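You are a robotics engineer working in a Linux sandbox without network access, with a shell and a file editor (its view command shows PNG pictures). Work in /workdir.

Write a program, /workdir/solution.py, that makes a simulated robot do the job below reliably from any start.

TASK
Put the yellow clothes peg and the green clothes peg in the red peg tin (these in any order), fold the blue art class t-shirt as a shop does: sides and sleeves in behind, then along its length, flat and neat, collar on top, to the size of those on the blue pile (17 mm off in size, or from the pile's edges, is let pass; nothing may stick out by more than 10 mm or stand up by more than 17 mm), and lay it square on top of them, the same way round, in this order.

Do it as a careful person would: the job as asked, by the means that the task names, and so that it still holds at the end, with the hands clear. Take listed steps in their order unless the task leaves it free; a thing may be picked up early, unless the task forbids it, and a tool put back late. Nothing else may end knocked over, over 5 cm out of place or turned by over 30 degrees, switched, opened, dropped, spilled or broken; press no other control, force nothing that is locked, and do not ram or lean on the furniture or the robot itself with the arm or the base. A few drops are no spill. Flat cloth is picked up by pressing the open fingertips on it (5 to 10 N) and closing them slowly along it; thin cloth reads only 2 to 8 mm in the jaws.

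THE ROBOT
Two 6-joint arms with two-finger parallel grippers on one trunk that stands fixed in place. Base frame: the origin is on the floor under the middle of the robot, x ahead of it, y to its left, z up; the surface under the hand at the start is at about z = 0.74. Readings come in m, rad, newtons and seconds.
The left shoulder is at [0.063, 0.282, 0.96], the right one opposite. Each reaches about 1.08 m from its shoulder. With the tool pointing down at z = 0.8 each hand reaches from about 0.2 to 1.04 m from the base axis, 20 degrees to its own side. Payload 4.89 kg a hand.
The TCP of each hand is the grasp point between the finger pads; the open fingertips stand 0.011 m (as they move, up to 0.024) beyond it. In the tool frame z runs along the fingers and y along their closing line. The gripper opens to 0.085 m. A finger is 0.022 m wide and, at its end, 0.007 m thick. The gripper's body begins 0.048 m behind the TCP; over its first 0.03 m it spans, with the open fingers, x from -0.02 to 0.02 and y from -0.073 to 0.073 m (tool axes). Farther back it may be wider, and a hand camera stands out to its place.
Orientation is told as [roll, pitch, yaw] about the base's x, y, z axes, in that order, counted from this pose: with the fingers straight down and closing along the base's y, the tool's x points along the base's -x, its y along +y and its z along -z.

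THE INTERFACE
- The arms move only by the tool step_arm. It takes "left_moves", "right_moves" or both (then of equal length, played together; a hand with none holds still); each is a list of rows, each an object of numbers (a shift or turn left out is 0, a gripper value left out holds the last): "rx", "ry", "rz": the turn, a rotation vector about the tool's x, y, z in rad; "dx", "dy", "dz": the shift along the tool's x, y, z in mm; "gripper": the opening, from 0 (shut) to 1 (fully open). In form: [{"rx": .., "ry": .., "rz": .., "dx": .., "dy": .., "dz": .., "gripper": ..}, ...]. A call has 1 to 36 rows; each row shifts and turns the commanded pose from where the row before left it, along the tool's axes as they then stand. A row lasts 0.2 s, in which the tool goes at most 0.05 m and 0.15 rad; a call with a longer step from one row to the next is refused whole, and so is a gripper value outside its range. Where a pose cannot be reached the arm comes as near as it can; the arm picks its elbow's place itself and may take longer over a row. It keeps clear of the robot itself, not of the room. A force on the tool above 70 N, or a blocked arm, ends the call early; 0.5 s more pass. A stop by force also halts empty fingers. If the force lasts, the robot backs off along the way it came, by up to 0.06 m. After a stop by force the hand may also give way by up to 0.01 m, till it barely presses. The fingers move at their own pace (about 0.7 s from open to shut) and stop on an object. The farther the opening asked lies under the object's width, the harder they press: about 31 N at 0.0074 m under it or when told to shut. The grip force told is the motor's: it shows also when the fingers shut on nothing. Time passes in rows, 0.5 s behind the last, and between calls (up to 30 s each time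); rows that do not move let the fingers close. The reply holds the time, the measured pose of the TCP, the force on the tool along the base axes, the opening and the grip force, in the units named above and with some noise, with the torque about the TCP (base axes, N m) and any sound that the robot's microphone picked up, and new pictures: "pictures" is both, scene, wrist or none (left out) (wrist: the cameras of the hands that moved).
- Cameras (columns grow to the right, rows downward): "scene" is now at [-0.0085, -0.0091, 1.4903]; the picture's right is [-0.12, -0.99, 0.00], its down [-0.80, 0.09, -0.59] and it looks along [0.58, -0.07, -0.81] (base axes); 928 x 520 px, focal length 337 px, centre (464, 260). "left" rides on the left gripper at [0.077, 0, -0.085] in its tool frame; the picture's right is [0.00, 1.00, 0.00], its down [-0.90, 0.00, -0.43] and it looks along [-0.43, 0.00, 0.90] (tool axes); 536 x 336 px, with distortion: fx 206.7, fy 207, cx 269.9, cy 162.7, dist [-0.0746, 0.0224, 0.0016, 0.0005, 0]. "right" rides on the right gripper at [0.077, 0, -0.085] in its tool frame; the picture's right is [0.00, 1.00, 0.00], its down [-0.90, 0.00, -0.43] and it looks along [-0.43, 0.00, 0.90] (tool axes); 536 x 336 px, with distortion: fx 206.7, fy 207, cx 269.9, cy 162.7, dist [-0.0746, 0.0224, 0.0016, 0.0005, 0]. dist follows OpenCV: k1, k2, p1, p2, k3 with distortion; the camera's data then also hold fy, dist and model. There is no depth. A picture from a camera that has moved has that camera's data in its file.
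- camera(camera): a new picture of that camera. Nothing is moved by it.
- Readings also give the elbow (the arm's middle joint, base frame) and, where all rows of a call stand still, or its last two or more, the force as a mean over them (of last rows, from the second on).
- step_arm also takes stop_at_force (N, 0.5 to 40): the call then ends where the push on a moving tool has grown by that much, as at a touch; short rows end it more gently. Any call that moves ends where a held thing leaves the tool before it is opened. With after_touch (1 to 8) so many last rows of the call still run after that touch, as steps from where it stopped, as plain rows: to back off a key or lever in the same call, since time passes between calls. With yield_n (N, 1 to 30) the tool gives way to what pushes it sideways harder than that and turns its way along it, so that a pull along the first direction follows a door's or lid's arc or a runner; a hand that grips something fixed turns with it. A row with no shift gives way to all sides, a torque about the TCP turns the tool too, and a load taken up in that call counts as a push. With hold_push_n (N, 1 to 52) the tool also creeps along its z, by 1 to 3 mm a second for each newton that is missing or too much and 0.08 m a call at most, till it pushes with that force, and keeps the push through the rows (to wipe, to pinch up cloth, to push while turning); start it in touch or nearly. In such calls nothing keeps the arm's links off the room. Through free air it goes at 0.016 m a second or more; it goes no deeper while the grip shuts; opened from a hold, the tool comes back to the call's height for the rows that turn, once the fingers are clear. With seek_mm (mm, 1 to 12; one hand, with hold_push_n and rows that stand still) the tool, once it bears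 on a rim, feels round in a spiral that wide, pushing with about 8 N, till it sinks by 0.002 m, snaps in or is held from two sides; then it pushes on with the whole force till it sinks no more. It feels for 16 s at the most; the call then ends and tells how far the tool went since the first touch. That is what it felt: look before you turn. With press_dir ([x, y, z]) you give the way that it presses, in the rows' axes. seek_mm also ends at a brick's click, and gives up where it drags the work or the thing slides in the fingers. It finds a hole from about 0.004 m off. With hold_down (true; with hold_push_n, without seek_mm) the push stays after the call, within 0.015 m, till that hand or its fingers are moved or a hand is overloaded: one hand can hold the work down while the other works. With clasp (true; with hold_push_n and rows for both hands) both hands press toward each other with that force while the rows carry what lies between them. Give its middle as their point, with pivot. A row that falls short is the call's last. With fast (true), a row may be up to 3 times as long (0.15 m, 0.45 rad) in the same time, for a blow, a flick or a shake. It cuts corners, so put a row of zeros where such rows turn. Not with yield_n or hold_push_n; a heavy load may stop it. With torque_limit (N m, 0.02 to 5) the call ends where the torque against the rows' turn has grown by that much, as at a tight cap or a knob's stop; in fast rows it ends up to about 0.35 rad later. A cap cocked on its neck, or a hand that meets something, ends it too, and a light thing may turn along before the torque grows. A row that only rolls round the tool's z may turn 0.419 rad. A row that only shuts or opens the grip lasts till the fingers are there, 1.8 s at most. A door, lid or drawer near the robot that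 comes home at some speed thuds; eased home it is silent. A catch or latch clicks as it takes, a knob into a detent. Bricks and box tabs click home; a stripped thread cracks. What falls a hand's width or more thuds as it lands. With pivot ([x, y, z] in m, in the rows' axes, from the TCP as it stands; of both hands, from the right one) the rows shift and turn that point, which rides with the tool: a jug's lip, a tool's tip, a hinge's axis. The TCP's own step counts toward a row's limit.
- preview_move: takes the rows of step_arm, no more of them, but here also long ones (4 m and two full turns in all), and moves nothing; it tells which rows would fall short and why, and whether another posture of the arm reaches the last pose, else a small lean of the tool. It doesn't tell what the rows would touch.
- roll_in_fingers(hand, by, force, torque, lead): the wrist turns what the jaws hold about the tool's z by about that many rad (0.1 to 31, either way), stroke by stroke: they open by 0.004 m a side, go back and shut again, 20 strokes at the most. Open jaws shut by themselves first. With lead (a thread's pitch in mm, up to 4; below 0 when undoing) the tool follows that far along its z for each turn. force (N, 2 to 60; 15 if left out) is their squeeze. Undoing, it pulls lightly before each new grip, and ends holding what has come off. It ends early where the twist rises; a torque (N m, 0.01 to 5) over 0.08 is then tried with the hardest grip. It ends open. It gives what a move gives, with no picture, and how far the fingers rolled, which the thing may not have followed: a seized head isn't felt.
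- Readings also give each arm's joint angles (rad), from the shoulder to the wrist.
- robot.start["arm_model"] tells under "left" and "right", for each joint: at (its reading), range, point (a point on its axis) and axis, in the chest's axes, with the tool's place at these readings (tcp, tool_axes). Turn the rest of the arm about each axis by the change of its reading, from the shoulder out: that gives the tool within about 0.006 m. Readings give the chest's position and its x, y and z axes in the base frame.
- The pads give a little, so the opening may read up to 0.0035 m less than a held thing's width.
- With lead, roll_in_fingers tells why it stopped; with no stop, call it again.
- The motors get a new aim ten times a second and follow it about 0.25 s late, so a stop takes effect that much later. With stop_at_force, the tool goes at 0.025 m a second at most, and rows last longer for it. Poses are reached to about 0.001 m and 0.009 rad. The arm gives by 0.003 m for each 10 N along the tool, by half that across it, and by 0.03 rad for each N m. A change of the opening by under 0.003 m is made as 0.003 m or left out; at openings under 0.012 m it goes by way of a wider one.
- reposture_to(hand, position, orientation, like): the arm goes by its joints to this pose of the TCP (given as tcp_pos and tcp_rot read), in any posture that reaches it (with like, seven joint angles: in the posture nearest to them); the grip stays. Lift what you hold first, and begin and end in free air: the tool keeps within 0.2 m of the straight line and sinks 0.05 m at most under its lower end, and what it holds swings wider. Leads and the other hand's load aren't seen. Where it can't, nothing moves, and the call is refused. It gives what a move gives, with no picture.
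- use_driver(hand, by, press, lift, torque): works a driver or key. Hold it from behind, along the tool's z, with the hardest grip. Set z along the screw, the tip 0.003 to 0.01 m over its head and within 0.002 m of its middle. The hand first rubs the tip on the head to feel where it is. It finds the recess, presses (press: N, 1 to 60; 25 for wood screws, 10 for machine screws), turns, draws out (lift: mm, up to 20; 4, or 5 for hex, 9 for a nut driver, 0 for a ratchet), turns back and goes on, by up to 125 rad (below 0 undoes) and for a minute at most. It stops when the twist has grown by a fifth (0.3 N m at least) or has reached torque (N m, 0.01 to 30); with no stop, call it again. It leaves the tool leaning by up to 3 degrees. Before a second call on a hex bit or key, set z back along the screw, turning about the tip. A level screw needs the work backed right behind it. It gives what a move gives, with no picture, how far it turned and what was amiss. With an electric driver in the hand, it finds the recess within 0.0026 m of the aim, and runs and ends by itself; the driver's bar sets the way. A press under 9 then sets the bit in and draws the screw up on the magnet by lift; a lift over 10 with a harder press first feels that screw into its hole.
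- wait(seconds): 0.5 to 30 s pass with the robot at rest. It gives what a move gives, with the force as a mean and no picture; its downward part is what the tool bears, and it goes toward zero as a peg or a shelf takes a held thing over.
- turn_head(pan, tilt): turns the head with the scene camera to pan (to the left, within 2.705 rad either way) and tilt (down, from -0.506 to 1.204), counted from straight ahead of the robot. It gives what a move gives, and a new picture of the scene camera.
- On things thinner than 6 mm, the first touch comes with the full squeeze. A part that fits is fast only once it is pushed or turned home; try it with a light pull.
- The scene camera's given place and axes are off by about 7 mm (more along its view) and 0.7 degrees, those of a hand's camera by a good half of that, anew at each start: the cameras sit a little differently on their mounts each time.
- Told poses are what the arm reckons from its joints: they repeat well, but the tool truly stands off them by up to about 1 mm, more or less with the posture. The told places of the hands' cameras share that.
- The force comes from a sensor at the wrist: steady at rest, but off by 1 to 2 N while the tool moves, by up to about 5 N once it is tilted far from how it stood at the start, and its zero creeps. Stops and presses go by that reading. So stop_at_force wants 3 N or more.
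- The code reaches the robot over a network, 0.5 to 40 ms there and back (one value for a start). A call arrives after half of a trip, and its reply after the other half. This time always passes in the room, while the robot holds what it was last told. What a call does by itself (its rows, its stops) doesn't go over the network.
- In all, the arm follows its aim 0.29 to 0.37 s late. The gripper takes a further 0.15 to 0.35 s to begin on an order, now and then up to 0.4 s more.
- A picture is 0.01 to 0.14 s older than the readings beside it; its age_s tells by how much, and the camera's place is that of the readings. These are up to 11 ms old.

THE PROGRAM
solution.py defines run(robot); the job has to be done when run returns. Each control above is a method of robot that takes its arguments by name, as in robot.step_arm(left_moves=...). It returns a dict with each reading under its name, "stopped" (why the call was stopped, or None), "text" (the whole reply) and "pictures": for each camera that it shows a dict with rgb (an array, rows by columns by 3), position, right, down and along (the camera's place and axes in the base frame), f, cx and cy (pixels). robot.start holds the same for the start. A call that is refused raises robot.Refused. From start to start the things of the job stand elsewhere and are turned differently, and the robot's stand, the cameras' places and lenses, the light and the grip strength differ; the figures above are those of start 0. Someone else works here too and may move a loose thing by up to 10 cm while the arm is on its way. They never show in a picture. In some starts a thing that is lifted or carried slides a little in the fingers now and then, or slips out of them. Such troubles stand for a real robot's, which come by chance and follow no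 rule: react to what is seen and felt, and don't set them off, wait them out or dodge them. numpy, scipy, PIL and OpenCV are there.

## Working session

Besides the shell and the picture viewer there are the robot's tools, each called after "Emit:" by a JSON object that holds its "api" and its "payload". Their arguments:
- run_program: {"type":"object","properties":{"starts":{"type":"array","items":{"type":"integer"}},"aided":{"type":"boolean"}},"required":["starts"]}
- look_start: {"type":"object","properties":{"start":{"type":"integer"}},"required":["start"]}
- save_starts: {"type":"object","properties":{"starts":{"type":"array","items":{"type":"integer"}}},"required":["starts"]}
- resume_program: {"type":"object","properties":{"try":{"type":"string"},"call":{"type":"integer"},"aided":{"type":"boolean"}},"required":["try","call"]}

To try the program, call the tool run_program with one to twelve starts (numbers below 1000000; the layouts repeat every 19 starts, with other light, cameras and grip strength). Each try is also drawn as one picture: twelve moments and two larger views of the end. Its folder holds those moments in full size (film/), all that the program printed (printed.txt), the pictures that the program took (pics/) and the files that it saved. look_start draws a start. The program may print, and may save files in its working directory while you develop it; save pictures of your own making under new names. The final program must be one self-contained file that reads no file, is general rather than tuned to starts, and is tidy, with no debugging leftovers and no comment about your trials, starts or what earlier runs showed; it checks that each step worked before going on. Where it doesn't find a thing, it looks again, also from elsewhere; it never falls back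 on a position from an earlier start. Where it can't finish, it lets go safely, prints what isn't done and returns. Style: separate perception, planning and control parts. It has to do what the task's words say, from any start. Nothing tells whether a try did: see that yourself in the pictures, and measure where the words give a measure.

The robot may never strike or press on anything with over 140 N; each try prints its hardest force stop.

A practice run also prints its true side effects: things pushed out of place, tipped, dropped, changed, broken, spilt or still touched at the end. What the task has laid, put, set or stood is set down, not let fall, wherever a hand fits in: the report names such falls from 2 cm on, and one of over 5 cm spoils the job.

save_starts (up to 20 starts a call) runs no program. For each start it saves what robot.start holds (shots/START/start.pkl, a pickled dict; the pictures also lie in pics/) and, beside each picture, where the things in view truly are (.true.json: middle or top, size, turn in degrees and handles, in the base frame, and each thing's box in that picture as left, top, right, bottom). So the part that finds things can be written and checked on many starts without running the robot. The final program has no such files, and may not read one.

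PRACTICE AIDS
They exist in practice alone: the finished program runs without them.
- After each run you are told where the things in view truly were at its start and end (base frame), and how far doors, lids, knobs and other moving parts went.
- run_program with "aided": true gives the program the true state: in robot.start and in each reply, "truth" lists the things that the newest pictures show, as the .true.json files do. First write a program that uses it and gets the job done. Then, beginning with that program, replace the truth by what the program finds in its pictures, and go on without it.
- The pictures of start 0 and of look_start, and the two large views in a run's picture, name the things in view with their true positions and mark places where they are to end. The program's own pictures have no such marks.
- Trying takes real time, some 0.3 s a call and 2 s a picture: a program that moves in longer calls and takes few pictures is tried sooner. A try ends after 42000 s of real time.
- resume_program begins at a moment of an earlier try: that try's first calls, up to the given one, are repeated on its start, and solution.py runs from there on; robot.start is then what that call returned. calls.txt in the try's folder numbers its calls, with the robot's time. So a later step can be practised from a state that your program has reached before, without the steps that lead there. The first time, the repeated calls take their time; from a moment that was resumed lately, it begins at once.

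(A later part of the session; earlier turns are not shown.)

```bash
cd /workdir && cat src/3_planning.py
```

```text
# ======================================================================================
# Planning: where the arms have room
# ======================================================================================

SIGN = {"left": 1, "right": -1}
ARM_BASE = {side: np.array([0.06, 0.42 * SIGN[side], 0.96]) for side in SIDES}
UPPER_ARM, FOREARM, WRIST_OFFSET, WRIST_LINK, HAND_LENGTH = 0.425, 0.392, 0.134, 0.1, 0.242
FINGERTIP, FINGER_WIDTH, WIDE_OPEN = 0.024, 0.022, 0.085
HAND_CAMERA = np.array([0.077, 0.0, -0.085])
STAND_EDGE = np.array([0.17, 0.797])  # x and z of the front edge of the robot's stand
PARKED = {side: Pose(np.array([0.55, 0.55 * SIGN[side], 1.03]), FINGERS_DOWN) for side in SIDES}

Arm = namedtuple("Arm", "starts ends radii roll room")


def arm_model(side, pose):
    """An arm's links as capsules, the roll of its wrist, and the room that it has on its own."""
    base, tcp, (x, y, z) = ARM_BASE[side], pose.tcp, pose.axes.T
    wrist = tcp - HAND_LENGTH * z
    sidestep = np.arcsin(min(1.0, WRIST_OFFSET / np.linalg.norm((wrist - base)[:2])))
    swing = heading_of(wrist - base) + SIGN[side] * sidestep
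    outward, across = direction(swing), direction(swing + np.pi / 2)
    inward = -SIGN[side] * across
    link = np.cross(z, across)
    bend = np.linalg.norm(link)
    link /= bend
    knuckle = wrist - WRIST_LINK * link
    forearm_end = knuckle - WRIST_OFFSET * inward
    out, up = (knuckle - base) @ outward, (knuckle - base) @ UP
    span = np.hypot(out, up)
    cosine = (UPPER_ARM ** 2 + span ** 2 - FOREARM ** 2) / (2 * UPPER_ARM * span)
    rise = np.arctan2(up, out) + np.arccos(np.clip(cosine, -1, 1))
    elbow = base + UPPER_ARM * (np.cos(rise) * outward + np.sin(rise) * UP)
    roll = np.arctan2(-y @ link, -x @ link)
    starts, ends, radii = map(np.array, zip(
        (base + 0.04 * inward, base + 0.158 * inward, 0.06),
        (base + 0.138 * inward, elbow + 0.138 * inward, 0.05),
        (elbow + 0.027 * inward, elbow + 0.147 * inward, 0.055),
        (elbow, forearm_end, 0.04),
        (forearm_end - 0.013 * inward, knuckle, 0.04),
        (knuckle - 0.01 * link, wrist + 0.01 * link, 0.04),
        (wrist - 0.02 * z, tcp - 0.09 * z, 0.042),
        (tcp - 0.065 * z - 0.045 * y, tcp - 0.065 * z + 0.045 * y, 0.022),
        (tcp - 0.05 * z, tcp + 0.012 * z, 0.014),
        (tcp - 0.09 * z + 0.03 * x, tcp - 0.09 * z + 0.08 * x, 0.02)))
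    room = min(UPPER_ARM + FOREARM - span,
               0.12 * (deg(168) - abs(roll)),
               0.2 * (bend - 0.3),
               np.linalg.norm((forearm_end - base)[:2]) - 0.145 - 0.2 * max(0.0, 1.03 - forearm_end[2]),
               np.linalg.norm(np.maximum(knuckle[::2] - STAND_EDGE, 0)) - 0.075)
    return Arm(starts, ends, radii, roll, room)


def gap(first, second):
    """The least distance between two arms."""
    one, two = (first.ends - first.starts)[:, None], (second.ends - second.starts)[None]
    offset = first.starts[:, None] - second.starts[None]
    a, b, c, e, f = ((p * q).sum(-1) for p, q in ((one, one), (one, two), (one, offset), (two, two), (two, offset)))
    s = np.clip((b * f - c * e) / np.maximum(a * e - b * b, 1e-12), 0, 1)
    t = np.clip((b * s + f) / e, 0, 1)
    s = np.clip((b * t - c) / a, 0, 1)
    distances = np.linalg.norm(offset + s[..., None] * one - t[..., None] * two, axis=-1)
    return (distances - first.radii[:, None] - second.radii[None]).min()


def slack(poses):
    """The room that the arms have to spare in these poses, a hand that is left out being parked."""
    left, right = (arm_model(side, poses.get(side, PARKED[side])) for side in SIDES)
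    return min(left.room, right.room, gap(left, right) - 0.05)


def turn_between(side, start, goal):
    """The swing of the fingers and the spin about them from pose to pose, the way the wrist can go."""
    axis = np.cross(start.axes[:, 2], goal.axes[:, 2])
    sine = np.linalg.norm(axis)
    swing = axis / max(sine, 1e-9) * np.arctan2(sine, start.axes[:, 2] @ goal.axes[:, 2])
    spin = heading_of(((rotation(swing) @ start.axes).T @ goal.axes)[:, 0])
    unwinding = arm_model(side, start).roll - arm_model(side, goal).roll
    return swing, spin + 2 * np.pi * np.round((unwinding - spin) / (2 * np.pi))


def interpolate(start, goals, step=0.047, turn=0.135):
    """A path in even steps from the hands' poses through some goals, each of them {side: Pose}."""
    path = []
    for goal in goals:
        moves = {side: (pose.tcp - start[side].tcp, *turn_between(side, start[side], pose))
                 for side, pose in goal.items()}
        count = int(max(max(np.linalg.norm(shift) / step, np.hypot(np.linalg.norm(swing), spin) / turn)
                        for shift, swing, spin in moves.values())) + 1
        path += [{side: Pose(start[side].tcp + share * shift,
                             rotation(share * swing) @ start[side].axes @ rotation(share * spin * UP), goal[side].grip)
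                  for side, (shift, swing, spin) in moves.items()} for share in np.arange(1, count + 1) / count]
        start = goal
    return path


def route(start, goal):
    """The paths, to be run in turn, of the simplest way through free air that leaves the arms room."""
    left, right = ({side: goal[side]} for side in SIDES)
    ways = ([goal], [left, right], [right, left],
            [{"right": PARKED["right"]}, left, right], [{"left": PARKED["left"]}, right, left], [PARKED, goal])
    enough = min(0.0, slack(start), slack(goal)) - 0.002
    tried = []
    for way in ways:
        now, paths, room = start, [], np.inf
        for leg in way:
            paths.append(interpolate(now, [leg]))
            room = min(room, *(slack({**now, **poses}) for poses in paths[-1]))
            now = {**now, **leg}
        if room > enough:
            return paths
        tried.append((room, paths))
    return max(tried, key=lambda attempt: attempt[0])[1]


def viewpoint(side, target, yaw, distance, aside=0.0):
    """The most upright pose from which a hand's camera sees a point clear of the fingers."""
    hinge = direction(heading_of(target - ARM_BASE[side]) - np.pi / 2)
    for tilt, turned in itertools.product(deg(np.arange(0, 61, 10)), (0, np.pi)):
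        sight = rotation(tilt * hinge) @ rotation((yaw + turned) * UP) @ FINGERS_DOWN
        axes = sight @ rotation((0, deg(8), 0))
        camera = target - distance * sight[:, 2] + aside * direction(yaw + np.pi / 2)
        pose = Pose(camera - axes @ HAND_CAMERA, axes)
        if slack({side: pose}) > 0.015:
            return pose
    raise Trouble(f"the {side} hand has no view of {np.round(target, 2)}")


def fingers_at(tip, line, lean=0.0, roll=0.0, grip=None):
    """The pose with the fingertips on a point and the jaws closing across a line of that heading.

    The fingers point along the line by `lean`, and to its right by `roll`."""
    rolled = rotation(-roll * direction(line))
    axes = rolled @ rotation(-lean * direction(line + np.pi / 2)) @ rotation(line * UP) @ FINGERS_DOWN
    middle = tip + FINGER_WIDTH / 2 * abs(np.sin(lean)) * rolled[:, 2]
    return Pose(middle - FINGERTIP * axes[:, 2], axes, grip)


def raised(poses, up, grip=None):
    return {side: Pose(pose.tcp + up * UP, pose.axes, grip) for side, pose in poses.items()}


# ======================================================================================
# Planning: the pegs
# ======================================================================================

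PEG_OPENING = 0.05


class Stance(namedtuple("Stance", "side place lean roll")):
    """How a hand stands to hold a peg that lies on a place."""

    def pose(self, up=0.0, grip=None):
        tip = self.place.at(up=up + (0.003 if self.lean else 0.005))
        return {self.side: fingers_at(tip, self.place.heading, self.lean, self.roll, grip)}

    def moved_to(self, place):
        turn = (place.heading - self.place.heading + np.pi / 2) % np.pi - np.pi / 2
        return self._replace(place=Place(place.middle, self.place.heading + turn))


def stance_at(side, place, leans=deg((0, 12, -12, 24, -24)), rolls=(0.0,)):
    """The most upright stance of a hand at a peg's place, or None if it is out of reach."""
    for roll, lean in itertools.product(rolls, leans):
        stances = [Stance(side, Place(place.middle, place.heading + turned), lean, roll) for turned in (0, np.pi)]
        for stance in sorted(stances, key=lambda stance: abs(arm_model(side, stance.pose()[side]).roll)):
            if min(slack(stance.pose(up)) for up in (0.0, 0.1)) > 0.015:
                return stance
    return None


def tin_stance(hold, tin, aside):
    """The right hand's stance for setting its peg lengthwise on the tin's floor, off the middle."""
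    floor = tin.shifted(left=aside, up=TIN_FLOOR - TIN_HEIGHT)
    stance = stance_at("right", floor, [hold.lean], deg((0, 10, -10, 20, -20)))
    if stance is None:
        raise Trouble("the tin is out of reach")
    return stance


def relay_stance(hold, table, things, tin):
    """Where the left hand can set its peg down for the right: a free spot on the way to the tin."""
    spots = chart(table, 0.02).reshape(-1, 3)
    clearance = np.min([thing.distance(spots) for thing in things], axis=0)
    spots = spots[(clearance > 0.06) & (table.distance(spots) < -0.02)]
    way = np.linalg.norm(spots - hold.place.middle, axis=1) + 0.7 * np.linalg.norm(spots - tin.middle, axis=1)
    for leans, spot in itertools.product(deg([[0], [24]]), spots[np.argsort(way)]):
        place = Place(spot, heading_of(spot - ARM_BASE["right"]))
        stance = stance_at("right", place.shifted(0.015), leans) and stance_at("left", place, [hold.lean])
        if stance:
            return stance
    raise Trouble("there is no free spot that both hands reach")


def carrying_path(start, stance, things):
    """A path to above a stance that keeps the peg low, rising only over things in the way."""
    side = stance.side
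    floor = stance.pose()[side].tcp[2] - stance.place.middle[2]
    goals = []
    for poses in interpolate(start, [stance.pose()], step=0.03):
        tcp, axes, _ = poses[side]
        tops = [thing.middle[2] + 0.018 - max(0.0, thing.distance(tcp) - 0.08) for thing in things]
        goals.append({side: Pose(np.r_[tcp[:2], floor + max(TABLE + 0.03, *tops)], axes)})
    first = raised({side: start[side]}, goals[0][side].tcp[2] - start[side].tcp[2])
    return interpolate(start, [first] + goals, turn=0.14)


# ======================================================================================
# Planning: the folds
# ======================================================================================

class SideFold:
    """Pinch the open shirt along its left fold line, lift it, and lay it in a Z as a strip.

    The hanging right side touches down first and is covered by the middle.  The left side,
    hanging behind the middle, ends up under it too."""

    BULGE = 0.01  # what the rounded folds add to the width

    def __init__(self, shirt, pile):
        width = pile.width - self.BULGE
        self.opening = 0.034
        self.length, self.width = shirt.body.length, width
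        self.line = shirt.body.shifted(left=width / 2 + 0.002, up=TABLE - shirt.body.middle[2])
        self.hanging = width / 2 + 0.002 + shirt.sleeves
        self.flap = self.hanging - width

    def hands(self, line, left=0.0, up=0.0, roll=0.0, grip=None):
        """Poses at the shoulder and the hem, counted from a line and rolled by some degrees."""
        holds = {"left": (self.length / 2 - 0.053, deg(25)), "right": (0.02 - self.length / 2, 0.0)}
        return {side: fingers_at(line.at(ahead, left, up), line.heading, lean, deg(roll), grip)
                for side, (ahead, lean) in holds.items()}

    def pinch(self):
        return self.hands(self.line, up=0.002, grip=self.opening)

    def lift(self, strip):
        end = strip.shifted(left=self.flap + 0.025 - self.width / 2)
        return [self.hands(self.line.toward(end, way), -0.05 * np.sin(np.pi * rise), (self.hanging + 0.004) * rise)
                for rise, way in ((0.12, 0.0), (0.3, 0.2), (0.5, 0.5), (0.7, 0.8), (0.85, 0.95), (1.0, 1.0))]

    def lay(self, strip):
        width, flap, right_edge = self.width, self.flap, strip.shifted(left=-self.width / 2)
        return [self.hands(right_edge, *stage) for stage in (
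            (flap - 0.015, self.hanging - 0.029), (0.3 * flap, width + 0.36 * flap), (-0.02, width - 0.004),
            (0.16 * width, 0.914 * width, 9), (0.4 * width, 0.67 * width, 25), (0.54 * width, 0.4 * width, 45),
            (width - 0.066, 0.052, 52), (width - 0.036, 0.027, 54), (width - 0.014, 0.009, 54))]

    def leave(self, strip):
        return [self.hands(strip.shifted(left=self.width / 2), *stage, grip=0.016) for stage in (
            (-0.01, 0.014, 54), (-0.01, 0.014, 54), (0.019, 0.018, 54), (0.044, 0.09, 30), (0.014, 0.22, 0))]


class LengthFold:
    """Pinch the strip across its middle, let it hang doubled, and lay it on the pile.

    While it hangs, the hands lean further apart, which keeps the sleeves from swinging out.
    The pinch lies at a slight slant, as the overlapping sides make the halves settle askew."""

    OPENINGS = (0.048, 0.058, 0.066)
    SPREAD = 0.036  # from the strip's middle line to each hand
    BEND = 0.005  # the length that the rounded fold takes up
    SLANT, LEAN, MORE_LEAN = deg((-0.8, 28, 16))

    def __init__(self, strip, pile, opening=OPENINGS[0]):
        self.opening = opening
        middle = strip.at(strip.length / 2 - pile.length - self.BEND, up=TABLE - strip.middle[2])
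        self.line = Place(middle, strip.heading + self.SLANT)
        self.end = pile.shifted(0.4 * opening - pile.length / 2)

    def hands(self, place, ahead=0.0, up=0.0, roll=0.0, hanging=0.0, grip=None):
        """Poses counted from a place and rolled by some degrees, or less where the arms lack room."""
        for less in np.arange(roll, -1, -2):
            poses = {side: fingers_at(place.at(ahead, sign * self.SPREAD, up), place.heading - sign * np.pi / 2,
                                      self.LEAN + hanging * self.MORE_LEAN, -sign * deg(less), grip)
                     for side, sign in SIGN.items()}
            if slack(poses) > 0:
                break
        return poses

    def pinch(self):
        return self.hands(self.line, up=0.004, grip=self.opening)

    def lift(self):
        return [self.hands(self.line, *stage) for stage in (
            (0.02, 0.04, 5, 0.1), (0.08, 0.12, 25, 0.6), (0.13, 0.2, 40, 1), (0.13, 0.28, 40, 1))]

    def carry(self):
        start, end = self.line.shifted(0.13, up=0.28), self.end.shifted(0.228, up=0.24)
        return [self.hands(start.toward(end, share), 0, 0, 40, 1) for share in np.linspace(0, 1, 9)[1:]]

    def lay(self):
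        return [self.hands(self.end, *stage) for stage in (
            (0.224, 0.192, 38, 1), (0.163, 0.155, 32, 1), (0.085, 0.095, 24, 1), (0.024, 0.045, 17, 0.4),
            (0.001, 0.02, 15), (0.001, 0.014, 15))]

    def leave(self):
        return [self.hands(self.end, *stage, grip=0.028) for stage in (
            *3 * [(-0.008, 0.016, 15)], (-0.022, 0.055, 15), (-0.025, 0.12, 5))]


def place_strip(fold, table, pile, things):
    """Where on the table to lay the strip so that the arms have room for both folds."""
    middles = chart(table, 0.02).reshape(-1, 3)
    options = []
    for heading, middle in itertools.product(deg(np.arange(20, 71, 10)), middles):
        strip = Place(middle, heading, fold.length, fold.width)
        outline = strip.rim(12)
        if table.distance(outline).max() < 0.01 and min(thing.distance(outline).min() for thing in things) > 0.04:
            options.append((0.03 * strip.apart(fold.line) + 0.01 * abs(heading - deg(50)), strip))
    best = (-0.01, None)
    for cost, strip in sorted(options, key=lambda option: option[0]):
        second = LengthFold(strip, pile)
        stages = fold.leave(strip)[2:] + fold.lay(strip)[::2] + fold.lift(strip)[1::2]
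        score = 0.03 - cost
        for poses in stages + [second.pinch()] + second.lift():
            score = min(score, slack(poses) - cost)
            if score <= best[0]:
                break
        else:
            best = (score, strip)
    if best[1] is None:
        raise Trouble("there is no room to fold the t-shirt")
    return best[1]


def fingers_over(pile, ahead, left, up):
    return {"right": fingers_at(pile.at(ahead, left, up), pile.heading + np.pi / 2, grip=0.03)}


def patting_path(pile):
    """Poses for patting down a shirt on the pile: round its folds, then its thicker middle."""
    side, end = pile.width / 2 - 0.034, pile.length / 2 - 0.042
    folds = [(0.05, side), (-0.01, side), (-end, side), (-end, 0.0), (-end, -side), (-0.01, -side), (0.05, -side)]
    middle = [(-0.025, 0.0), (0.025, 0.03), (0.06, 0.0), (0.025, -0.03), (0.015, 0.0)]
    return [fingers_over(pile, ahead, left, up) for spots, depth in ((folds, 0.012), (middle, 0.015))
            for ahead, left in spots for up in (0.05, depth, depth, 0.05)]


def nudging_path(pile, outline):
    """Poses for nudging in the sides of a shirt wherever its outline overhangs the pile."""
    ahead, left = pile.local(outline)
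    spots = [(station, sign) for sign in (1, -1) for station in (0.075, 0.015, -0.05)
             if np.any((abs(ahead - station) < 0.035) & (sign * left > pile.width / 2 + 0.007))]
    nudge = ((0.045, 0.06), (0.045, 0.004), (-0.002, 0.004), (-0.002, 0.004), (0.01, 0.006), (0.025, 0.06))
    return [fingers_over(pile, station, sign * (pile.width / 2 + out), up)
            for station, sign in spots for out, up in nudge]
```

```bash
cd /workdir && cat dev/spy.py dev/m_full.py dev/dry.py dev/mkres.py dev/r_pinch.py dev/build.sh; ls; ls runs 2>/dev/null | tail -15
```

```text
# ---------------- dev spy
import builtins, sys, time, traceback
T0 = time.time(); TRUTH = {}; CALLS = [0]
def log(*a):
    with open("log.txt", "a") as f: builtins.print(*a, file=f)
def print(*a):
    log("PRINT", *a); builtins.print(*a)
def note(reply):
    for t in reply.get("truth") or []:
        key = t["name"]
        if key.startswith("folded"): key = "pile" if t["centre"][2] > 0.76 else "lower"
        TRUTH[key] = t
class Spy:
    def __init__(s, robot):
        s._r = robot; s.start = robot.start; s.Refused = robot.Refused; note(robot.start)
    def __getattr__(s, name):
        def call(**k):
            r = getattr(s._r, name)(**k); CALLS[0] += 1; note(r)
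            if name == "step_arm":
                who = [f.name for f in traceback.extract_stack()[:-1] if f.name not in ("send", "play", "follow", "call", "run", "wrapped", "<module>", "main")][-2:]
                sides = [h for h in SIDES if k.get(h + "_moves")]
                log(f"  #{CALLS[0]} t={r['clock']:.1f} real={time.time()-T0:.0f}", "/".join(who), len(k[sides[0] + "_moves"]),
                    *[f"{h[0]} {r[h+'_tcp_pos']} F{r[h+'_contact_force']} w{r[h+'_grip_width']}" for h in sides], "STOP " + r["stopped"][:90] if r["stopped"] else "",
                    *["NOTE " + l[:150] for l in r["text"].split("\n") if ("row" in l or "sound" in l or "heard" in l) and not l.startswith("stopped")])
            return r
        return call
def true_place(key):
    t = TRUTH.get(key)
    if t is None: return None
    if "own_corners" in t:
        oc = np.array(t["own_corners"]); hem = (oc[0] + oc[1]) / 2; h = heading_of(np.array(t["neck"]) - hem)
        return Place(hem + 0.224 * direction(h), h, 0.448, 0.332)
    if key == "pile": return Place((*t["centre"][:2], t["foot_top_z"][1]), deg(t["yaw"] + 90), 0.229, 0.189)
    return Place((*t["centre"][:2], t["foot_top_z"][1]), deg(t["yaw"]), *t["size"][:2])
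def compare(tag, est, key):
    t = true_place(key)
    if est is None or t is None: return log("EST", tag, "none" if est is None else np.round(est.middle, 3)), 
    a, b = t.local(est.middle)
    log("EST", tag, "da %.1f db %.1f dz %.1f dh %.1f L %.1f W %.1f" % (1000 * a, 1000 * b, 1000 * (est.middle - t.middle)[2], (np.degrees(est.heading - t.heading) + 90) % 180 - 90, 1000 * est.length, 1000 * est.width))
SHIRT = "blue art class t-shirt"
def rel(tag, place):
    c = TRUTH.get(SHIRT)
    if not c: return
    f = lambda q: " ".join("(%d,%d,%d)" % (*(1000 * x for x in place.local(p)), 1000 * (p - place.middle)[2]) for p in np.array(q))
    log("REL", tag, "corners", f(c["corners"]), "own", f(c["own_corners"]), "neck", f([c["neck"]]), "mid", f([c["centre"]]), "top %d" % (1000 * (c["top_z"] - place.middle[2])))
def wrap(owner, name, after):
    get, put = (owner.__getitem__, owner.__setitem__) if isinstance(owner, dict) else (lambda n: getattr(owner, n), lambda n, v: setattr(owner, n, v))
    original = get(name)
    def wrapped(*a, **k):
        r = original(*a, **k); after(r, *a); return r
    put(name, wrapped)
G = globals(); kind = lambda v: "wrist" if "dist" in v.picture else "scene"
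wrap(G, "calibrate", lambda r, *a: log("MOUNT", np.round(r * 1000, 1)))
wrap(G, "track_pattern", lambda r, *a: log("TRACKS", len(r)))
wrap(G, "measure_shirt", lambda r, *a: (compare("shirt", r and r.body, SHIRT), log("    sleeves", r and round(r.sleeves, 4))))
wrap(G, "measure_pile", lambda r, *a: (compare("pile", r, "pile"), r and log("PILE", r.middle.round(4).tolist(), round(r.heading, 4), round(r.length, 4), round(r.width, 4))))
wrap(G, "find_tin", lambda r, v: compare("tin-" + kind(v), r, "red peg tin"))
wrap(G, "find_peg", lambda r, v, c, *a: compare(f"{c}-" + kind(v), r, c + " clothes peg"))
def in_tin(r, v, c, tin):
    t, p = TRUTH.get("red peg tin"), TRUTH.get(c + " clothes peg")
    log("INTIN", c, r is not None, p and t and (np.round(np.array(true_place("red peg tin").local(p["centre"])) * 1000), p["centre"][2], p["yaw"], p["tilt"]))
wrap(G, "peg_in_tin", in_tin)
wrap(Job, "locate_strip", lambda r, *a: (log("STRIP", r.middle.round(4).tolist(), round(r.heading, 4), round(r.length, 4), round(r.width, 4)), rel("strip", r)))
wrap(G, "tin_is_there", lambda r, *a: log("TINTHERE", r))
wrap(G, "shirt_is_there", lambda r, *a: log("SHIRTTHERE", r))
def outline_log(r, v, pile):
    a, b = pile.local(r); ta, tb = (true_place("pile") or pile).local(r)
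    log("OUTLINE n", len(r), "own frame", *np.round(1000 * np.array([a.min(), a.max(), b.max(), b.min()])), "true frame", *np.round(1000 * np.array([ta.min(), ta.max(), tb.max(), tb.min()])), "misfit %.1f" % (1000 * misfit(r, pile)))
wrap(G, "trace_outline", outline_log)
real_run = run
def inspect(job, tag):
    pile = true_place("pile") or job.pile; arms = job.arms
    side = rotation(-deg(50) * pile.ahead) @ rotation((pile.heading - np.pi / 2) * UP) @ FINGERS_DOWN
    top = Pose(pile.at(up=0.19), rotation(pile.heading * UP) @ FINGERS_DOWN, WIDE_OPEN)
    arms.travel({"right": top, "left": Pose(pile.at(0, 0.3, 0.2), side, WIDE_OPEN)})
    arms.move([{"left": Pose(pile.at(0, 0.2, 0.055), side)}])
    import json
    for h in SIDES:
        v = arms.view(h); cv2.imwrite(f"z_{tag}_{h}.png", np.ascontiguousarray(v.rgb[:, :, ::-1]))
        p = dict(v.picture, position=v.position, right=v.axes[:, 0], down=v.axes[:, 1], along=v.axes[:, 2])
        json.dump({k: (x.tolist() if hasattr(x, "tolist") else x) for k, x in p.items() if k != "rgb"}, open(f"z_{tag}_{h}.json", "w"))
    log("pile", pile.middle.tolist(), pile.heading); rel(tag, pile)
    arms.move([{"left": Pose(pile.at(0, 0.3, 0.2), side)}])
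def run(robot):
    try: main(Spy(robot))
    except Exception: log("CRASH", traceback.format_exc()); raise
def main(robot):
    wrap(Job, "move_cloth", lambda r, job, *a: rel("moved", true_place("pile")))
    wrap(Job, "touch_up", lambda r, job, *a: rel("pat", true_place("pile")))
    square_up = Job.square_up
    def checked(job):
        try: square_up(job)
        finally: inspect(job, "end")
    Job.square_up = checked
    real_run(robot)
import sys,pickle,json,time,types
import numpy as np
from scipy.spatial.transform import Rotation as Rot
import glob
S=types.ModuleType('S'); exec(''.join(open(f).read() for f in sorted(glob.glob('src/*.py'))),S.__dict__)
V=lambda *a:np.array(a,float)
exec(open('dev/layouts.py').read()); L=layouts()
class Refused(Exception): pass
class Fake:
    Refused=Refused
    def __init__(s,n,jit=None):
        s.start=pickle.load(open(f'shots/{n}/start.pkl','rb')); s.L=l=L[n%19]
        s.P={k:S.Pose(np.array(s.start[k+'_tcp_pos']),Rot.from_euler('xyz',s.start[k+'_tcp_rot']).as_matrix()@S.FINGERS_DOWN) for k in S.SIDES}
        s.pegs={c:S.Place(l[c][0],l[c][1],0.08,0.021) for c in S.PEGS}; s.w=dict(left=.085,right=.085); s.hold={}; s.t=0; s.n=0; s.pics=0; s.out=[]; s.calls=[]
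        s.tin=S.Place(V(*l['tin'][:2],0.775),-np.pi/2,.12,.07)
        if jit is not None:
            r=np.random.default_rng(jit)
            for p in s.pegs.values(): p.middle[:2]+=r.uniform([-0.06,0],[0.07,0.07]); p.__init__(p.middle,r.uniform(-3,3),.08,.021)
    def state(s):
        d=dict(s.start,text='',clock=s.t,stopped=None)
        for h in S.SIDES:
            d[h+'_tcp_pos']=s.P[h].tcp.tolist(); d[h+'_tcp_rot']=Rot.from_matrix(s.P[h].axes@S.FINGERS_DOWN).as_euler('xyz').tolist(); d[h+'_grip_width']=s.w[h]
        return d
    def step_arm(s,left_moves=None,right_moves=None,**k):
        M=dict(left=left_moves,right=right_moves); n=len(left_moves or right_moves); m=9; assert 1<=n<=36; path=[]
        for i in range(n):
            for h in S.SIDES:
                if M[h]:
                    w=M[h][i]; p,R,_=s.P[h]; d=np.array([w.get(a,0) for a in('dx','dy','dz')])/1000; r=np.array([w.get(a,0) for a in('rx','ry','rz')])
                    assert np.linalg.norm(d)<0.0495 and np.linalg.norm(r)<0.145,(d,r)
                    s.P[h]=S.Pose(p+R@d,R@Rot.from_rotvec(r).as_matrix()); tip=s.P[h].tcp+0.024*s.P[h].axes[:,2]
                    if h in s.hold: s.pegs[s.hold[h]]=S.Place(tip,S.heading_of(s.P[h].axes[:,0]),.08,.021)
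                    if 'gripper' in w:
                        s.w[h]=w['gripper']*.085; s.hold.pop(h,None)
                        if w['gripper']==0:
                            s.w[h]=0.006
                            for c,pg in s.pegs.items():
                                if np.linalg.norm(pg.middle-tip)<0.02: s.hold[h]=c; s.w[h]=0.015
            m=min(m,S.slack(s.P)); path.append(dict(s.P))
        s.n+=1; s.t+=0.2*n+0.5; s.calls.append(path)
        if m<0.0: s.out.append(f'call {s.n} {sys._getframe(4).f_code.co_name}/{sys._getframe(5).f_code.co_name} {m:.3f}')
        return s.state()
    def wait(s,seconds): s.t+=seconds; return s.state()
    def camera(s,camera): s.pics+=1; return s.state()
    def turn_head(s,**k): s.pics+=1; return s.state()
def dry(n,jit=None,verbose=True):
    f=Fake(n,jit); l=f.L; info={}
    body=S.Place(l['hem']+0.224*S.direction(l['h0'])+0.004*S.UP,l['h0'],.448,.332); pile=S.Place(l['pile'],l['hp'],.229,.189)
    S.find_shirts=lambda v:(body,pile); S.measure_shirt=lambda v,g:S.Shirt(body,.256); S.measure_pile=lambda v,g:pile
    S.find_tin=lambda v:f.tin; S.find_peg=lambda v,c,h=0:f.pegs[c]; S.calibrate=lambda p,q:np.zeros(6)
    S.peg_in_tin=lambda v,c,t:(f.pegs[c].middle if t.distance(f.pegs[c].middle)<0 else None)
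    S.tin_is_there=S.shirt_is_there=lambda *a:True
    def mc(v,g,s): info['strip']=(g.middle[:2].round(2).tolist(),round(np.degrees(g.heading))); return g
    S.trace_outline=lambda v,p:S.Place(p.middle,p.heading,p.length,p.width+0.02).rim(12)
    S.measure_cloth=mc; S.print=lambda *a:info.setdefault('end',a[0][:70])
    if not hasattr(S,'rs'): S.rs=S.relay_stance
    def rs(*a):
        r=S.rs(*a); info.setdefault('relay',[]).append(r.place.middle[:2].round(2).tolist()); return r
    S.relay_stance=rs
    t=time.time(); S.run(f)
    if verbose: print(n,'t=%.0f calls %d pics %d cpu %.0f'%(f.t,f.n,f.pics,time.time()-t),info,f.out)
    return f
if __name__=='__main__':
    for n in (map(int,sys.argv[1:]) if len(sys.argv)>1 else range(19)): dry(n)
# usage: mkres.py RUNDIR body.py [P-dict]  -> solution.py resuming with job, fold, strip restored
import sys,re,subprocess
d=sys.argv[1]; T=open(f'runs/{d}/log.txt').read().split('\n')
def place(tag):
    l=[l for l in T if l.startswith(tag+' ')][-1]; v=re.findall(r'-?\d+\.\d+(?:e-?\d+)?',l); return f'Place(({",".join(v[:3])}),{",".join(v[3:])})'
m=[[float(x)/1000 for x in re.findall(r'-?\d+\.?\d*',l)] for l in T if l.startswith('MOUNT')]
open('dev/m_res.py','w').write(f'''P = {sys.argv[3] if len(sys.argv)>3 else {}}
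def restore(robot):
    job = Job(robot); job.arms.mounts = dict(zip(SIDES, np.array({m}))); job.pile = {place("PILE")}
    log("variant", " ".join(f"{{k}}={{v}}" for k, v in P.items()))
    return job, job.arms, {place("STRIP")}
'''+open(sys.argv[2]).read())
subprocess.run(['dev/build.sh','dev/m_res.py'])
def main(robot):
    job, arms, strip = restore(robot)
    LengthFold.OPENING = op = P.get("op", 0.04); LengthFold.SPREAD = P.get("spread", 0.036); LengthFold.BEND = P.get("bend", 0.005); F = P.get("F", 7)
    fold = LengthFold(strip, job.pile); poses = fold.pinch()
    arms.move([raised(poses, 0.02, op)]); arms.move([poses], 0.008)
    out = []
    both = lambda rows, f: arms.send({s: rows for s in SIDES}, hold_push_n=f)
    g = lambda ws: [{"gripper": float(w / WIDE_OPEN)} for w in ws]
    both([{}] * 3, F)
    for k in range(P.get("n", 3)):
        both(g([*np.linspace(op, 0.0135, 6)[1:], 0.0]), F)
        out.append((arms.held("left"), arms.held("right")))
        for s in SIDES: cv2.imwrite(f"z_c{k}_{s}.png", np.ascontiguousarray(np.asarray(robot.camera(camera=s)["pictures"][s]["rgb"])[:, :, ::-1]))
        both(g(np.linspace(0.0135, op, 5)), F)
        for s in SIDES: cv2.imwrite(f"z_o{k}_{s}.png", np.ascontiguousarray(np.asarray(robot.camera(camera=s)["pictures"][s]["rgb"])[:, :, ::-1]))
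        rel("open", strip)
    print(P, out)
#!/bin/bash
cd /workdir
if [ -z "$1" ]; then cat src/*.py > solution.py; else cat src/*.py dev/spy.py "$@" > solution.py; fi
python -c "import ast;ast.parse(open('solution.py').read())" && wc -l solution.py
__pycache__
dev
pics
runs
shots
solution.py
src
start0
view
025_start1022
025_start1023
026_start1016
027_start1024
027_start1025
027_start1026
027_start1027
027_start1028
027_start1029
027_start1030
027_start1031
027_start1032
027_start1033
027_start1034
027_start1035
```

```bash
cd /workdir && tail -45 runs/027_start1031/log.txt | cut -c1-330; cat dev/edit.py; grep -h "pinch/pinch_cloth" runs/027_start10{24,25,26,27}/log.txt | cut -c1-220
```

```text
    sleeves 0.2565
  #126 t=218.1 real=173 fold_sides/travel 24 l [0.8917, 0.2854, 0.857] F[-1.3, -1.2, -0.4] w0.034 r [0.5362, 0.2381, 0.8563] F[-0.7, -0.5, 0.4] w0.034 
SHIRTTHERE True
  #129 t=220.3 real=175 pinch/move 2 l [0.8913, 0.2851, 0.7888] F[-0.7, -0.4, 0.0] w0.034 r [0.5354, 0.2379, 0.7858] F[-0.5, 0.1, 0.2] w0.034 
  #130 t=221.6 real=185 pinch/move 3 l [0.8922, 0.2853, 0.7681] F[-0.7, -0.4, 0.8] w0.0343 r [0.5352, 0.2379, 0.7661] F[-1.0, 0.0, 0.6] w0.034 
  #131 t=222.9 real=206 pinch/pinch_cloth 3 l [0.8931, 0.2853, 0.7676] F[-1.8, -0.5, 5.1] w0.0343 r [0.5354, 0.2382, 0.765] F[-2.1, -1.1, 7.5] w0.034 
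  #132 t=230.2 real=361 pinch/pinch_cloth 6 l [0.894, 0.2853, 0.7682] F[-1.8, -0.6, 5.6] w0.0027 r [0.5356, 0.2386, 0.7663] F[0.3, 1.6, 6.9] w0.0048 
  #133 t=234.2 real=437 move_cloth/move 15 l [0.6978, 0.365, 1.1153] F[-0.4, -0.6, -0.2] w0.0027 r [0.4676, 0.0884, 1.112] F[-0.2, 0.6, -0.4] w0.0048 
REL moved corners (-167,248,260) (-149,241,282) (90,612,286) (87,622,177) own (-166,248,248) (-154,248,57) (50,528,-21) (16,543,163) neck (76,608,230) mid (-29,439,192) top 320
  #134 t=240.7 real=563 move_cloth/move 29 l [0.7025, 0.3588, 0.7643] F[-0.8, -2.5, -1.6] w0.0027 r [0.4732, 0.0817, 0.7632] F[-0.2, -0.7, 3.8] w0.0032 
REL moved corners (-140,231,-26) (7,141,-29) (234,498,-33) (83,584,-33) own (-89,195,-40) (-51,180,-41) (59,516,-41) (149,449,-37) neck (163,546,-40) mid (57,379,-35) top -20
  #135 t=243.8 real=582 fold_sides/move 12 l [0.6988, 0.3638, 0.9865] F[-1.3, 0.2, -0.2] w0.0156 r [0.4657, 0.0879, 0.9841] F[-0.6, 0.4, -0.6] w0.0163 
  #136 t=246.1 real=584 look/travel 8 l [0.5498, 0.5498, 1.029] F[-0.2, -0.5, 0.1] w0.0156 r [0.5289, -0.1148, 1.047] F[-0.9, 1.1, 0.7] w0.0163 
  #139 t=248.7 real=586 look/travel 3 l [0.5499, 0.5508, 1.0299] F[-0.1, -0.4, 0.5] w0.0156 r [0.648, -0.1294, 1.0465] F[-1.4, 0.4, 0.3] w0.0163 
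EST pile da -0.1 db 0.9 dz 0.0 dh -0.0 L 228.6 W 188.1
PILE [0.58, -0.1861, 0.782] -0.1222 0.2286 0.1881
  #142 t=253.2 real=591 look/travel 8 l [0.55, 0.5503, 1.0299] F[-0.5, -0.3, 0.6] w0.0156 r [0.5887, 0.1829, 1.0265] F[-0.4, 0.0, 0.5] w0.0163 
STRIP [0.6762, 0.1742, 0.748] 0.8796 0.4371 0.1735
REL strip corners (-218,89,5) (-215,-86,5) (206,-84,0) (197,89,-3) own (-222,25,-6) (-216,-15,-7) (127,71,-7) (118,-40,-3) neck (208,0,-6) mid (11,0,-1) top 14
  #145 t=256.8 real=594 pinch_strip/travel 9 l [0.63, 0.1929, 0.8797] F[-0.1, -0.7, -0.4] w0.0476 r [0.7028, 0.1323, 0.8807] F[-1.2, 0.9, -2.5] w0.0485 
  #146 t=257.9 real=595 pinch/move 2 l [0.631, 0.1931, 0.7898] F[0.0, -0.7, -0.1] w0.0476 r [0.7036, 0.1312, 0.7907] F[-0.6, 0.8, -2.6] w0.0485 
  #147 t=259.2 real=611 pinch/move 3 l [0.6302, 0.1931, 0.7704] F[-0.1, -0.8, 0.1] w0.0476 r [0.702, 0.1323, 0.7705] F[-1.5, 0.5, -2.0] w0.0485 
  #148 t=260.5 real=636 pinch/pinch_cloth 3 l [0.6324, 0.1916, 0.7672] F[-2.1, 0.6, 5.7] w0.0479 r [0.7001, 0.1352, 0.7667] F[0.6, -2.5, 9.5] w0.0488 
  #149 t=263.0 real=691 pinch/pinch_cloth 6 l [0.6323, 0.1908, 0.7699] F[-0.7, -1.3, 3.4] w0.0201 r [0.7002, 0.1353, 0.7696] F[-0.8, 0.8, 0.0] w0.0257 STOP stopped in row 4 (right hand): the held thing left the tool; the commanded pose is now the
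  #150 t=266.0 real=711 move_cloth/move 11 l [0.7001, 0.283, 1.0381] F[-1.2, -1.4, -2.3] w0.0196 r [0.7805, 0.2152, 1.0379] F[-0.7, 0.2, -5.1] w0.0204 
REL moved corners (-130,247,-29) (19,155,-40) (228,483,-36) (76,571,-35) own (-79,208,-40) (-40,189,-41) (53,504,-41) (142,437,-37) neck (158,533,-40) mid (57,377,-35) top -9
  #151 t=270.8 real=714 move_cloth/move 16 l [0.7043, -0.1474, 1.0411] F[-0.6, -1.5, -2.0] w0.0196 r [0.6914, -0.253, 1.0413] F[0.6, -0.7, -1.3] w0.0204 
REL moved corners (-130,247,-29) (19,155,-40) (228,483,-36) (76,571,-35) own (-79,208,-40) (-40,189,-41) (53,504,-41) (142,437,-37) neck (158,533,-40) mid (57,377,-35) top -9
  #152 t=275.3 real=717 move_cloth/move 19 l [0.4852, -0.1275, 0.8219] F[-0.5, -1.0, 0.4] w0.0196 r [0.4728, -0.2189, 0.8215] F[0.2, -0.6, -0.5] w0.0204 
REL moved corners (-130,247,-29) (19,155,-40) (228,483,-36) (76,571,-35) own (-79,208,-40) (-40,189,-41) (53,504,-41) (142,437,-37) neck (158,533,-40) mid (57,377,-35) top -9
  #153 t=279.0 real=720 fold_onto_pile/move 10 l [0.4643, -0.1251, 0.9282] F[0.2, -0.9, -0.5] w0.0275 r [0.4529, -0.2188, 0.929] F[0.1, -0.3, -2.3] w0.0284 
  #154 t=282.7 real=722 touch_up/travel 15 l [0.5521, 0.5503, 1.0294] F[-0.3, -0.1, 0.9] w0.0275 r [0.6374, -0.1321, 0.9155] F[-0.8, 0.3, 0.1] w0.0313 
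  #155 t=290.6 real=727 touch_up/move 36 r [0.5992, -0.2293, 0.8557] F[-0.3, 0.1, -0.3] w0.0313 
  #156 t=295.7 real=731 touch_up/move 22 r [0.595, -0.1876, 0.8555] F[-0.8, 0.2, -0.4] w0.0313 
REL pat corners (-130,247,-29) (19,155,-40) (228,483,-36) (76,571,-35) own (-79,208,-40) (-40,189,-41) (53,504,-41) (142,437,-37) neck (158,533,-40) mid (57,377,-35) top -9
  #157 t=296.7 real=732 travel/move 1 r [0.5945, -0.1875, 0.8803] F[-0.6, 0.0, 0.4] w0.0313 
  #158 t=298.4 real=733 look/travel 5 l [0.5505, 0.5496, 1.0304] F[-0.2, -0.1, 0.5] w0.0275 r [0.5885, -0.1226, 1.0676] F[-1.0, 0.3, 0.6] w0.0313 
OUTLINE n 95 own frame -104.0 103.0 85.0 -85.0 true frame -104.0 103.0 86.0 -84.0 misfit 11.4
  #161 t=303.3 real=737 inspect/travel 15 l [0.6144, 0.1105, 0.9832] F[-0.5, -0.9, -0.7] w0.0852 r [0.5802, -0.1873, 0.972] F[-0.3, 0.6, 0.1] w0.0852 
  #162 t=304.8 real=738 inspect/move 4 l [0.6039, 0.0113, 0.8381] F[0.5, -0.9, -0.9] w0.0852 
pile [0.58, -0.187, 0.782] -0.12217304763960307
REL end corners (-130,247,-29) (19,155,-40) (228,483,-36) (76,571,-35) own (-79,208,-40) (-40,189,-41) (53,504,-41) (142,437,-37) neck (158,533,-40) mid (57,377,-35) top -9
  #167 t=308.5 real=741 inspect/move 4 l [0.6168, 0.1105, 0.9811] F[-0.3, -1.8, -1.3] w0.0852 
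  #168 t=312.2 real=744 _run_code/travel 15 l [0.5499, 0.55, 1.0317] F[-0.2, -0.6, 0.8] w0.0852 r [0.5489, -0.5503, 1.0314] F[-0.3, 0.0, -0.3] w0.0852 
PRINT Done: the pegs are in the tin and the t-shirt lies folded on the pile.
def sub(p,pairs):
    s=open(p).read()
    for a,b in pairs:
        if isinstance(a,tuple):
            i=s.index(a[0]); j=len(s) if a[1]=='\0' else s.index(a[1],i); s=s[:i]+b+s[j:]
        else:
            assert s.count(a)==1,(a,s.count(a)); s=s.replace(a,b)
    open(p,'w').write(s)
  #131 t=207.4 real=186 pinch/pinch_cloth 3 l [0.938, 0.1467, 0.7662] F[-3.1, -1.2, 7.0] w0.0345 r [0.5757, 0.1163, 0.7656] F[-1.2, -1.1, 7.3] w0.0339 
  #132 t=214.4 real=327 pinch/pinch_cloth 6 l [0.9387, 0.1477, 0.7674] F[-2.0, -0.5, 6.8] w0.0029 r [0.576, 0.1167, 0.7664] F[0.3, 1.4, 7.5] w0.0049 
  #148 t=245.8 real=554 pinch/pinch_cloth 3 l [0.7179, 0.1087, 0.7675] F[-2.5, -1.2, 2.5] w0.0487 r [0.7764, 0.0386, 0.767] F[2.4, -2.3, 7.2] w0.0484 
  #149 t=254.1 real=762 pinch/pinch_cloth 6 l [0.7185, 0.1074, 0.7694] F[-2.6, -1.1, 7.2] w0.0064 r [0.7766, 0.0387, 0.7696] F[2.6, 1.5, 7.8] w0.0064 
  #136 t=226.1 real=217 pinch/pinch_cloth 3 l [0.8975, 0.2655, 0.7674] F[-1.9, 0.5, 4.3] w0.0341 r [0.5382, 0.2298, 0.7656] F[-0.3, -0.9, 6.1] w0.0341 
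  #137 t=234.0 real=400 pinch/pinch_cloth 6 l [0.8985, 0.2657, 0.7681] F[-1.5, -0.1, 6.2] w0.004 r [0.538, 0.2303, 0.7667] F[-0.3, 1.1, 7.1] w0.0044 
  #153 t=263.4 real=630 pinch/pinch_cloth 3 l [0.6917, 0.1869, 0.7671] F[-3.2, 0.8, 6.5] w0.0488 r [0.7488, 0.1161, 0.7671] F[-0.2, 1.2, 8.7] w0.0484 
  #154 t=272.1 real=828 pinch/pinch_cloth 6 l [0.6918, 0.1865, 0.7697] F[-1.7, -0.4, 8.6] w0.0073 r [0.7492, 0.1167, 0.7702] F[-1.5, 2.8, 9.6] w0.0059 
  #101 t=167.9 real=141 pinch/pinch_cloth 3 l [0.7498, 0.0693, 0.7677] F[-2.1, 1.3, 5.4] w0.0345 r [0.3859, 0.0305, 0.7653] F[-0.4, -0.9, 6.0] w0.0345 
  #102 t=174.9 real=272 pinch/pinch_cloth 6 l [0.7499, 0.0692, 0.7687] F[-1.5, 1.3, 7.2] w0.0043 r [0.386, 0.0303, 0.7662] F[1.1, -0.5, 7.2] w0.0049 
  #118 t=207.9 real=521 pinch/pinch_cloth 3 l [0.5518, 0.0735, 0.7686] F[-0.9, 0.9, 3.4] w0.0481 r [0.6226, 0.0149, 0.7678] F[1.3, -0.6, 3.5] w0.0484 
  #119 t=211.5 real=597 pinch/pinch_cloth 6 l [0.5521, 0.0734, 0.7703] F[-0.8, 0.5, 7.2] w0.0072 r [0.6226, 0.015, 0.7699] F[-1.8, -1.0, 8.6] w0.0072 
  #101 t=168.0 real=147 pinch/pinch_cloth 3 l [0.8522, 0.0678, 0.7674] F[-2.2, -0.7, 6.1] w0.0343 r [0.4865, 0.0305, 0.7654] F[-0.6, -0.5, 7.8] w0.034 
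  #102 t=174.8 real=269 pinch/pinch_cloth 6 l [0.8529, 0.0687, 0.7683] F[-1.3, -0.2, 8.1] w0.0029 r [0.4863, 0.0304, 0.7666] F[2.0, -0.6, 7.0] w0.0048 
  #118 t=204.9 real=508 pinch/pinch_cloth 3 l [0.6397, 0.0686, 0.7674] F[-1.9, 1.1, 5.0] w0.048 r [0.7102, 0.012, 0.7672] F[1.1, -0.5, 6.1] w0.0484 
  #119 t=212.7 real=693 pinch/pinch_cloth 6 l [0.64, 0.0693, 0.7697] F[1.4, 0.0, 7.7] w0.0076 r [0.7104, 0.0125, 0.77] F[0.2, 2.2, 8.3] w0.0076 
```

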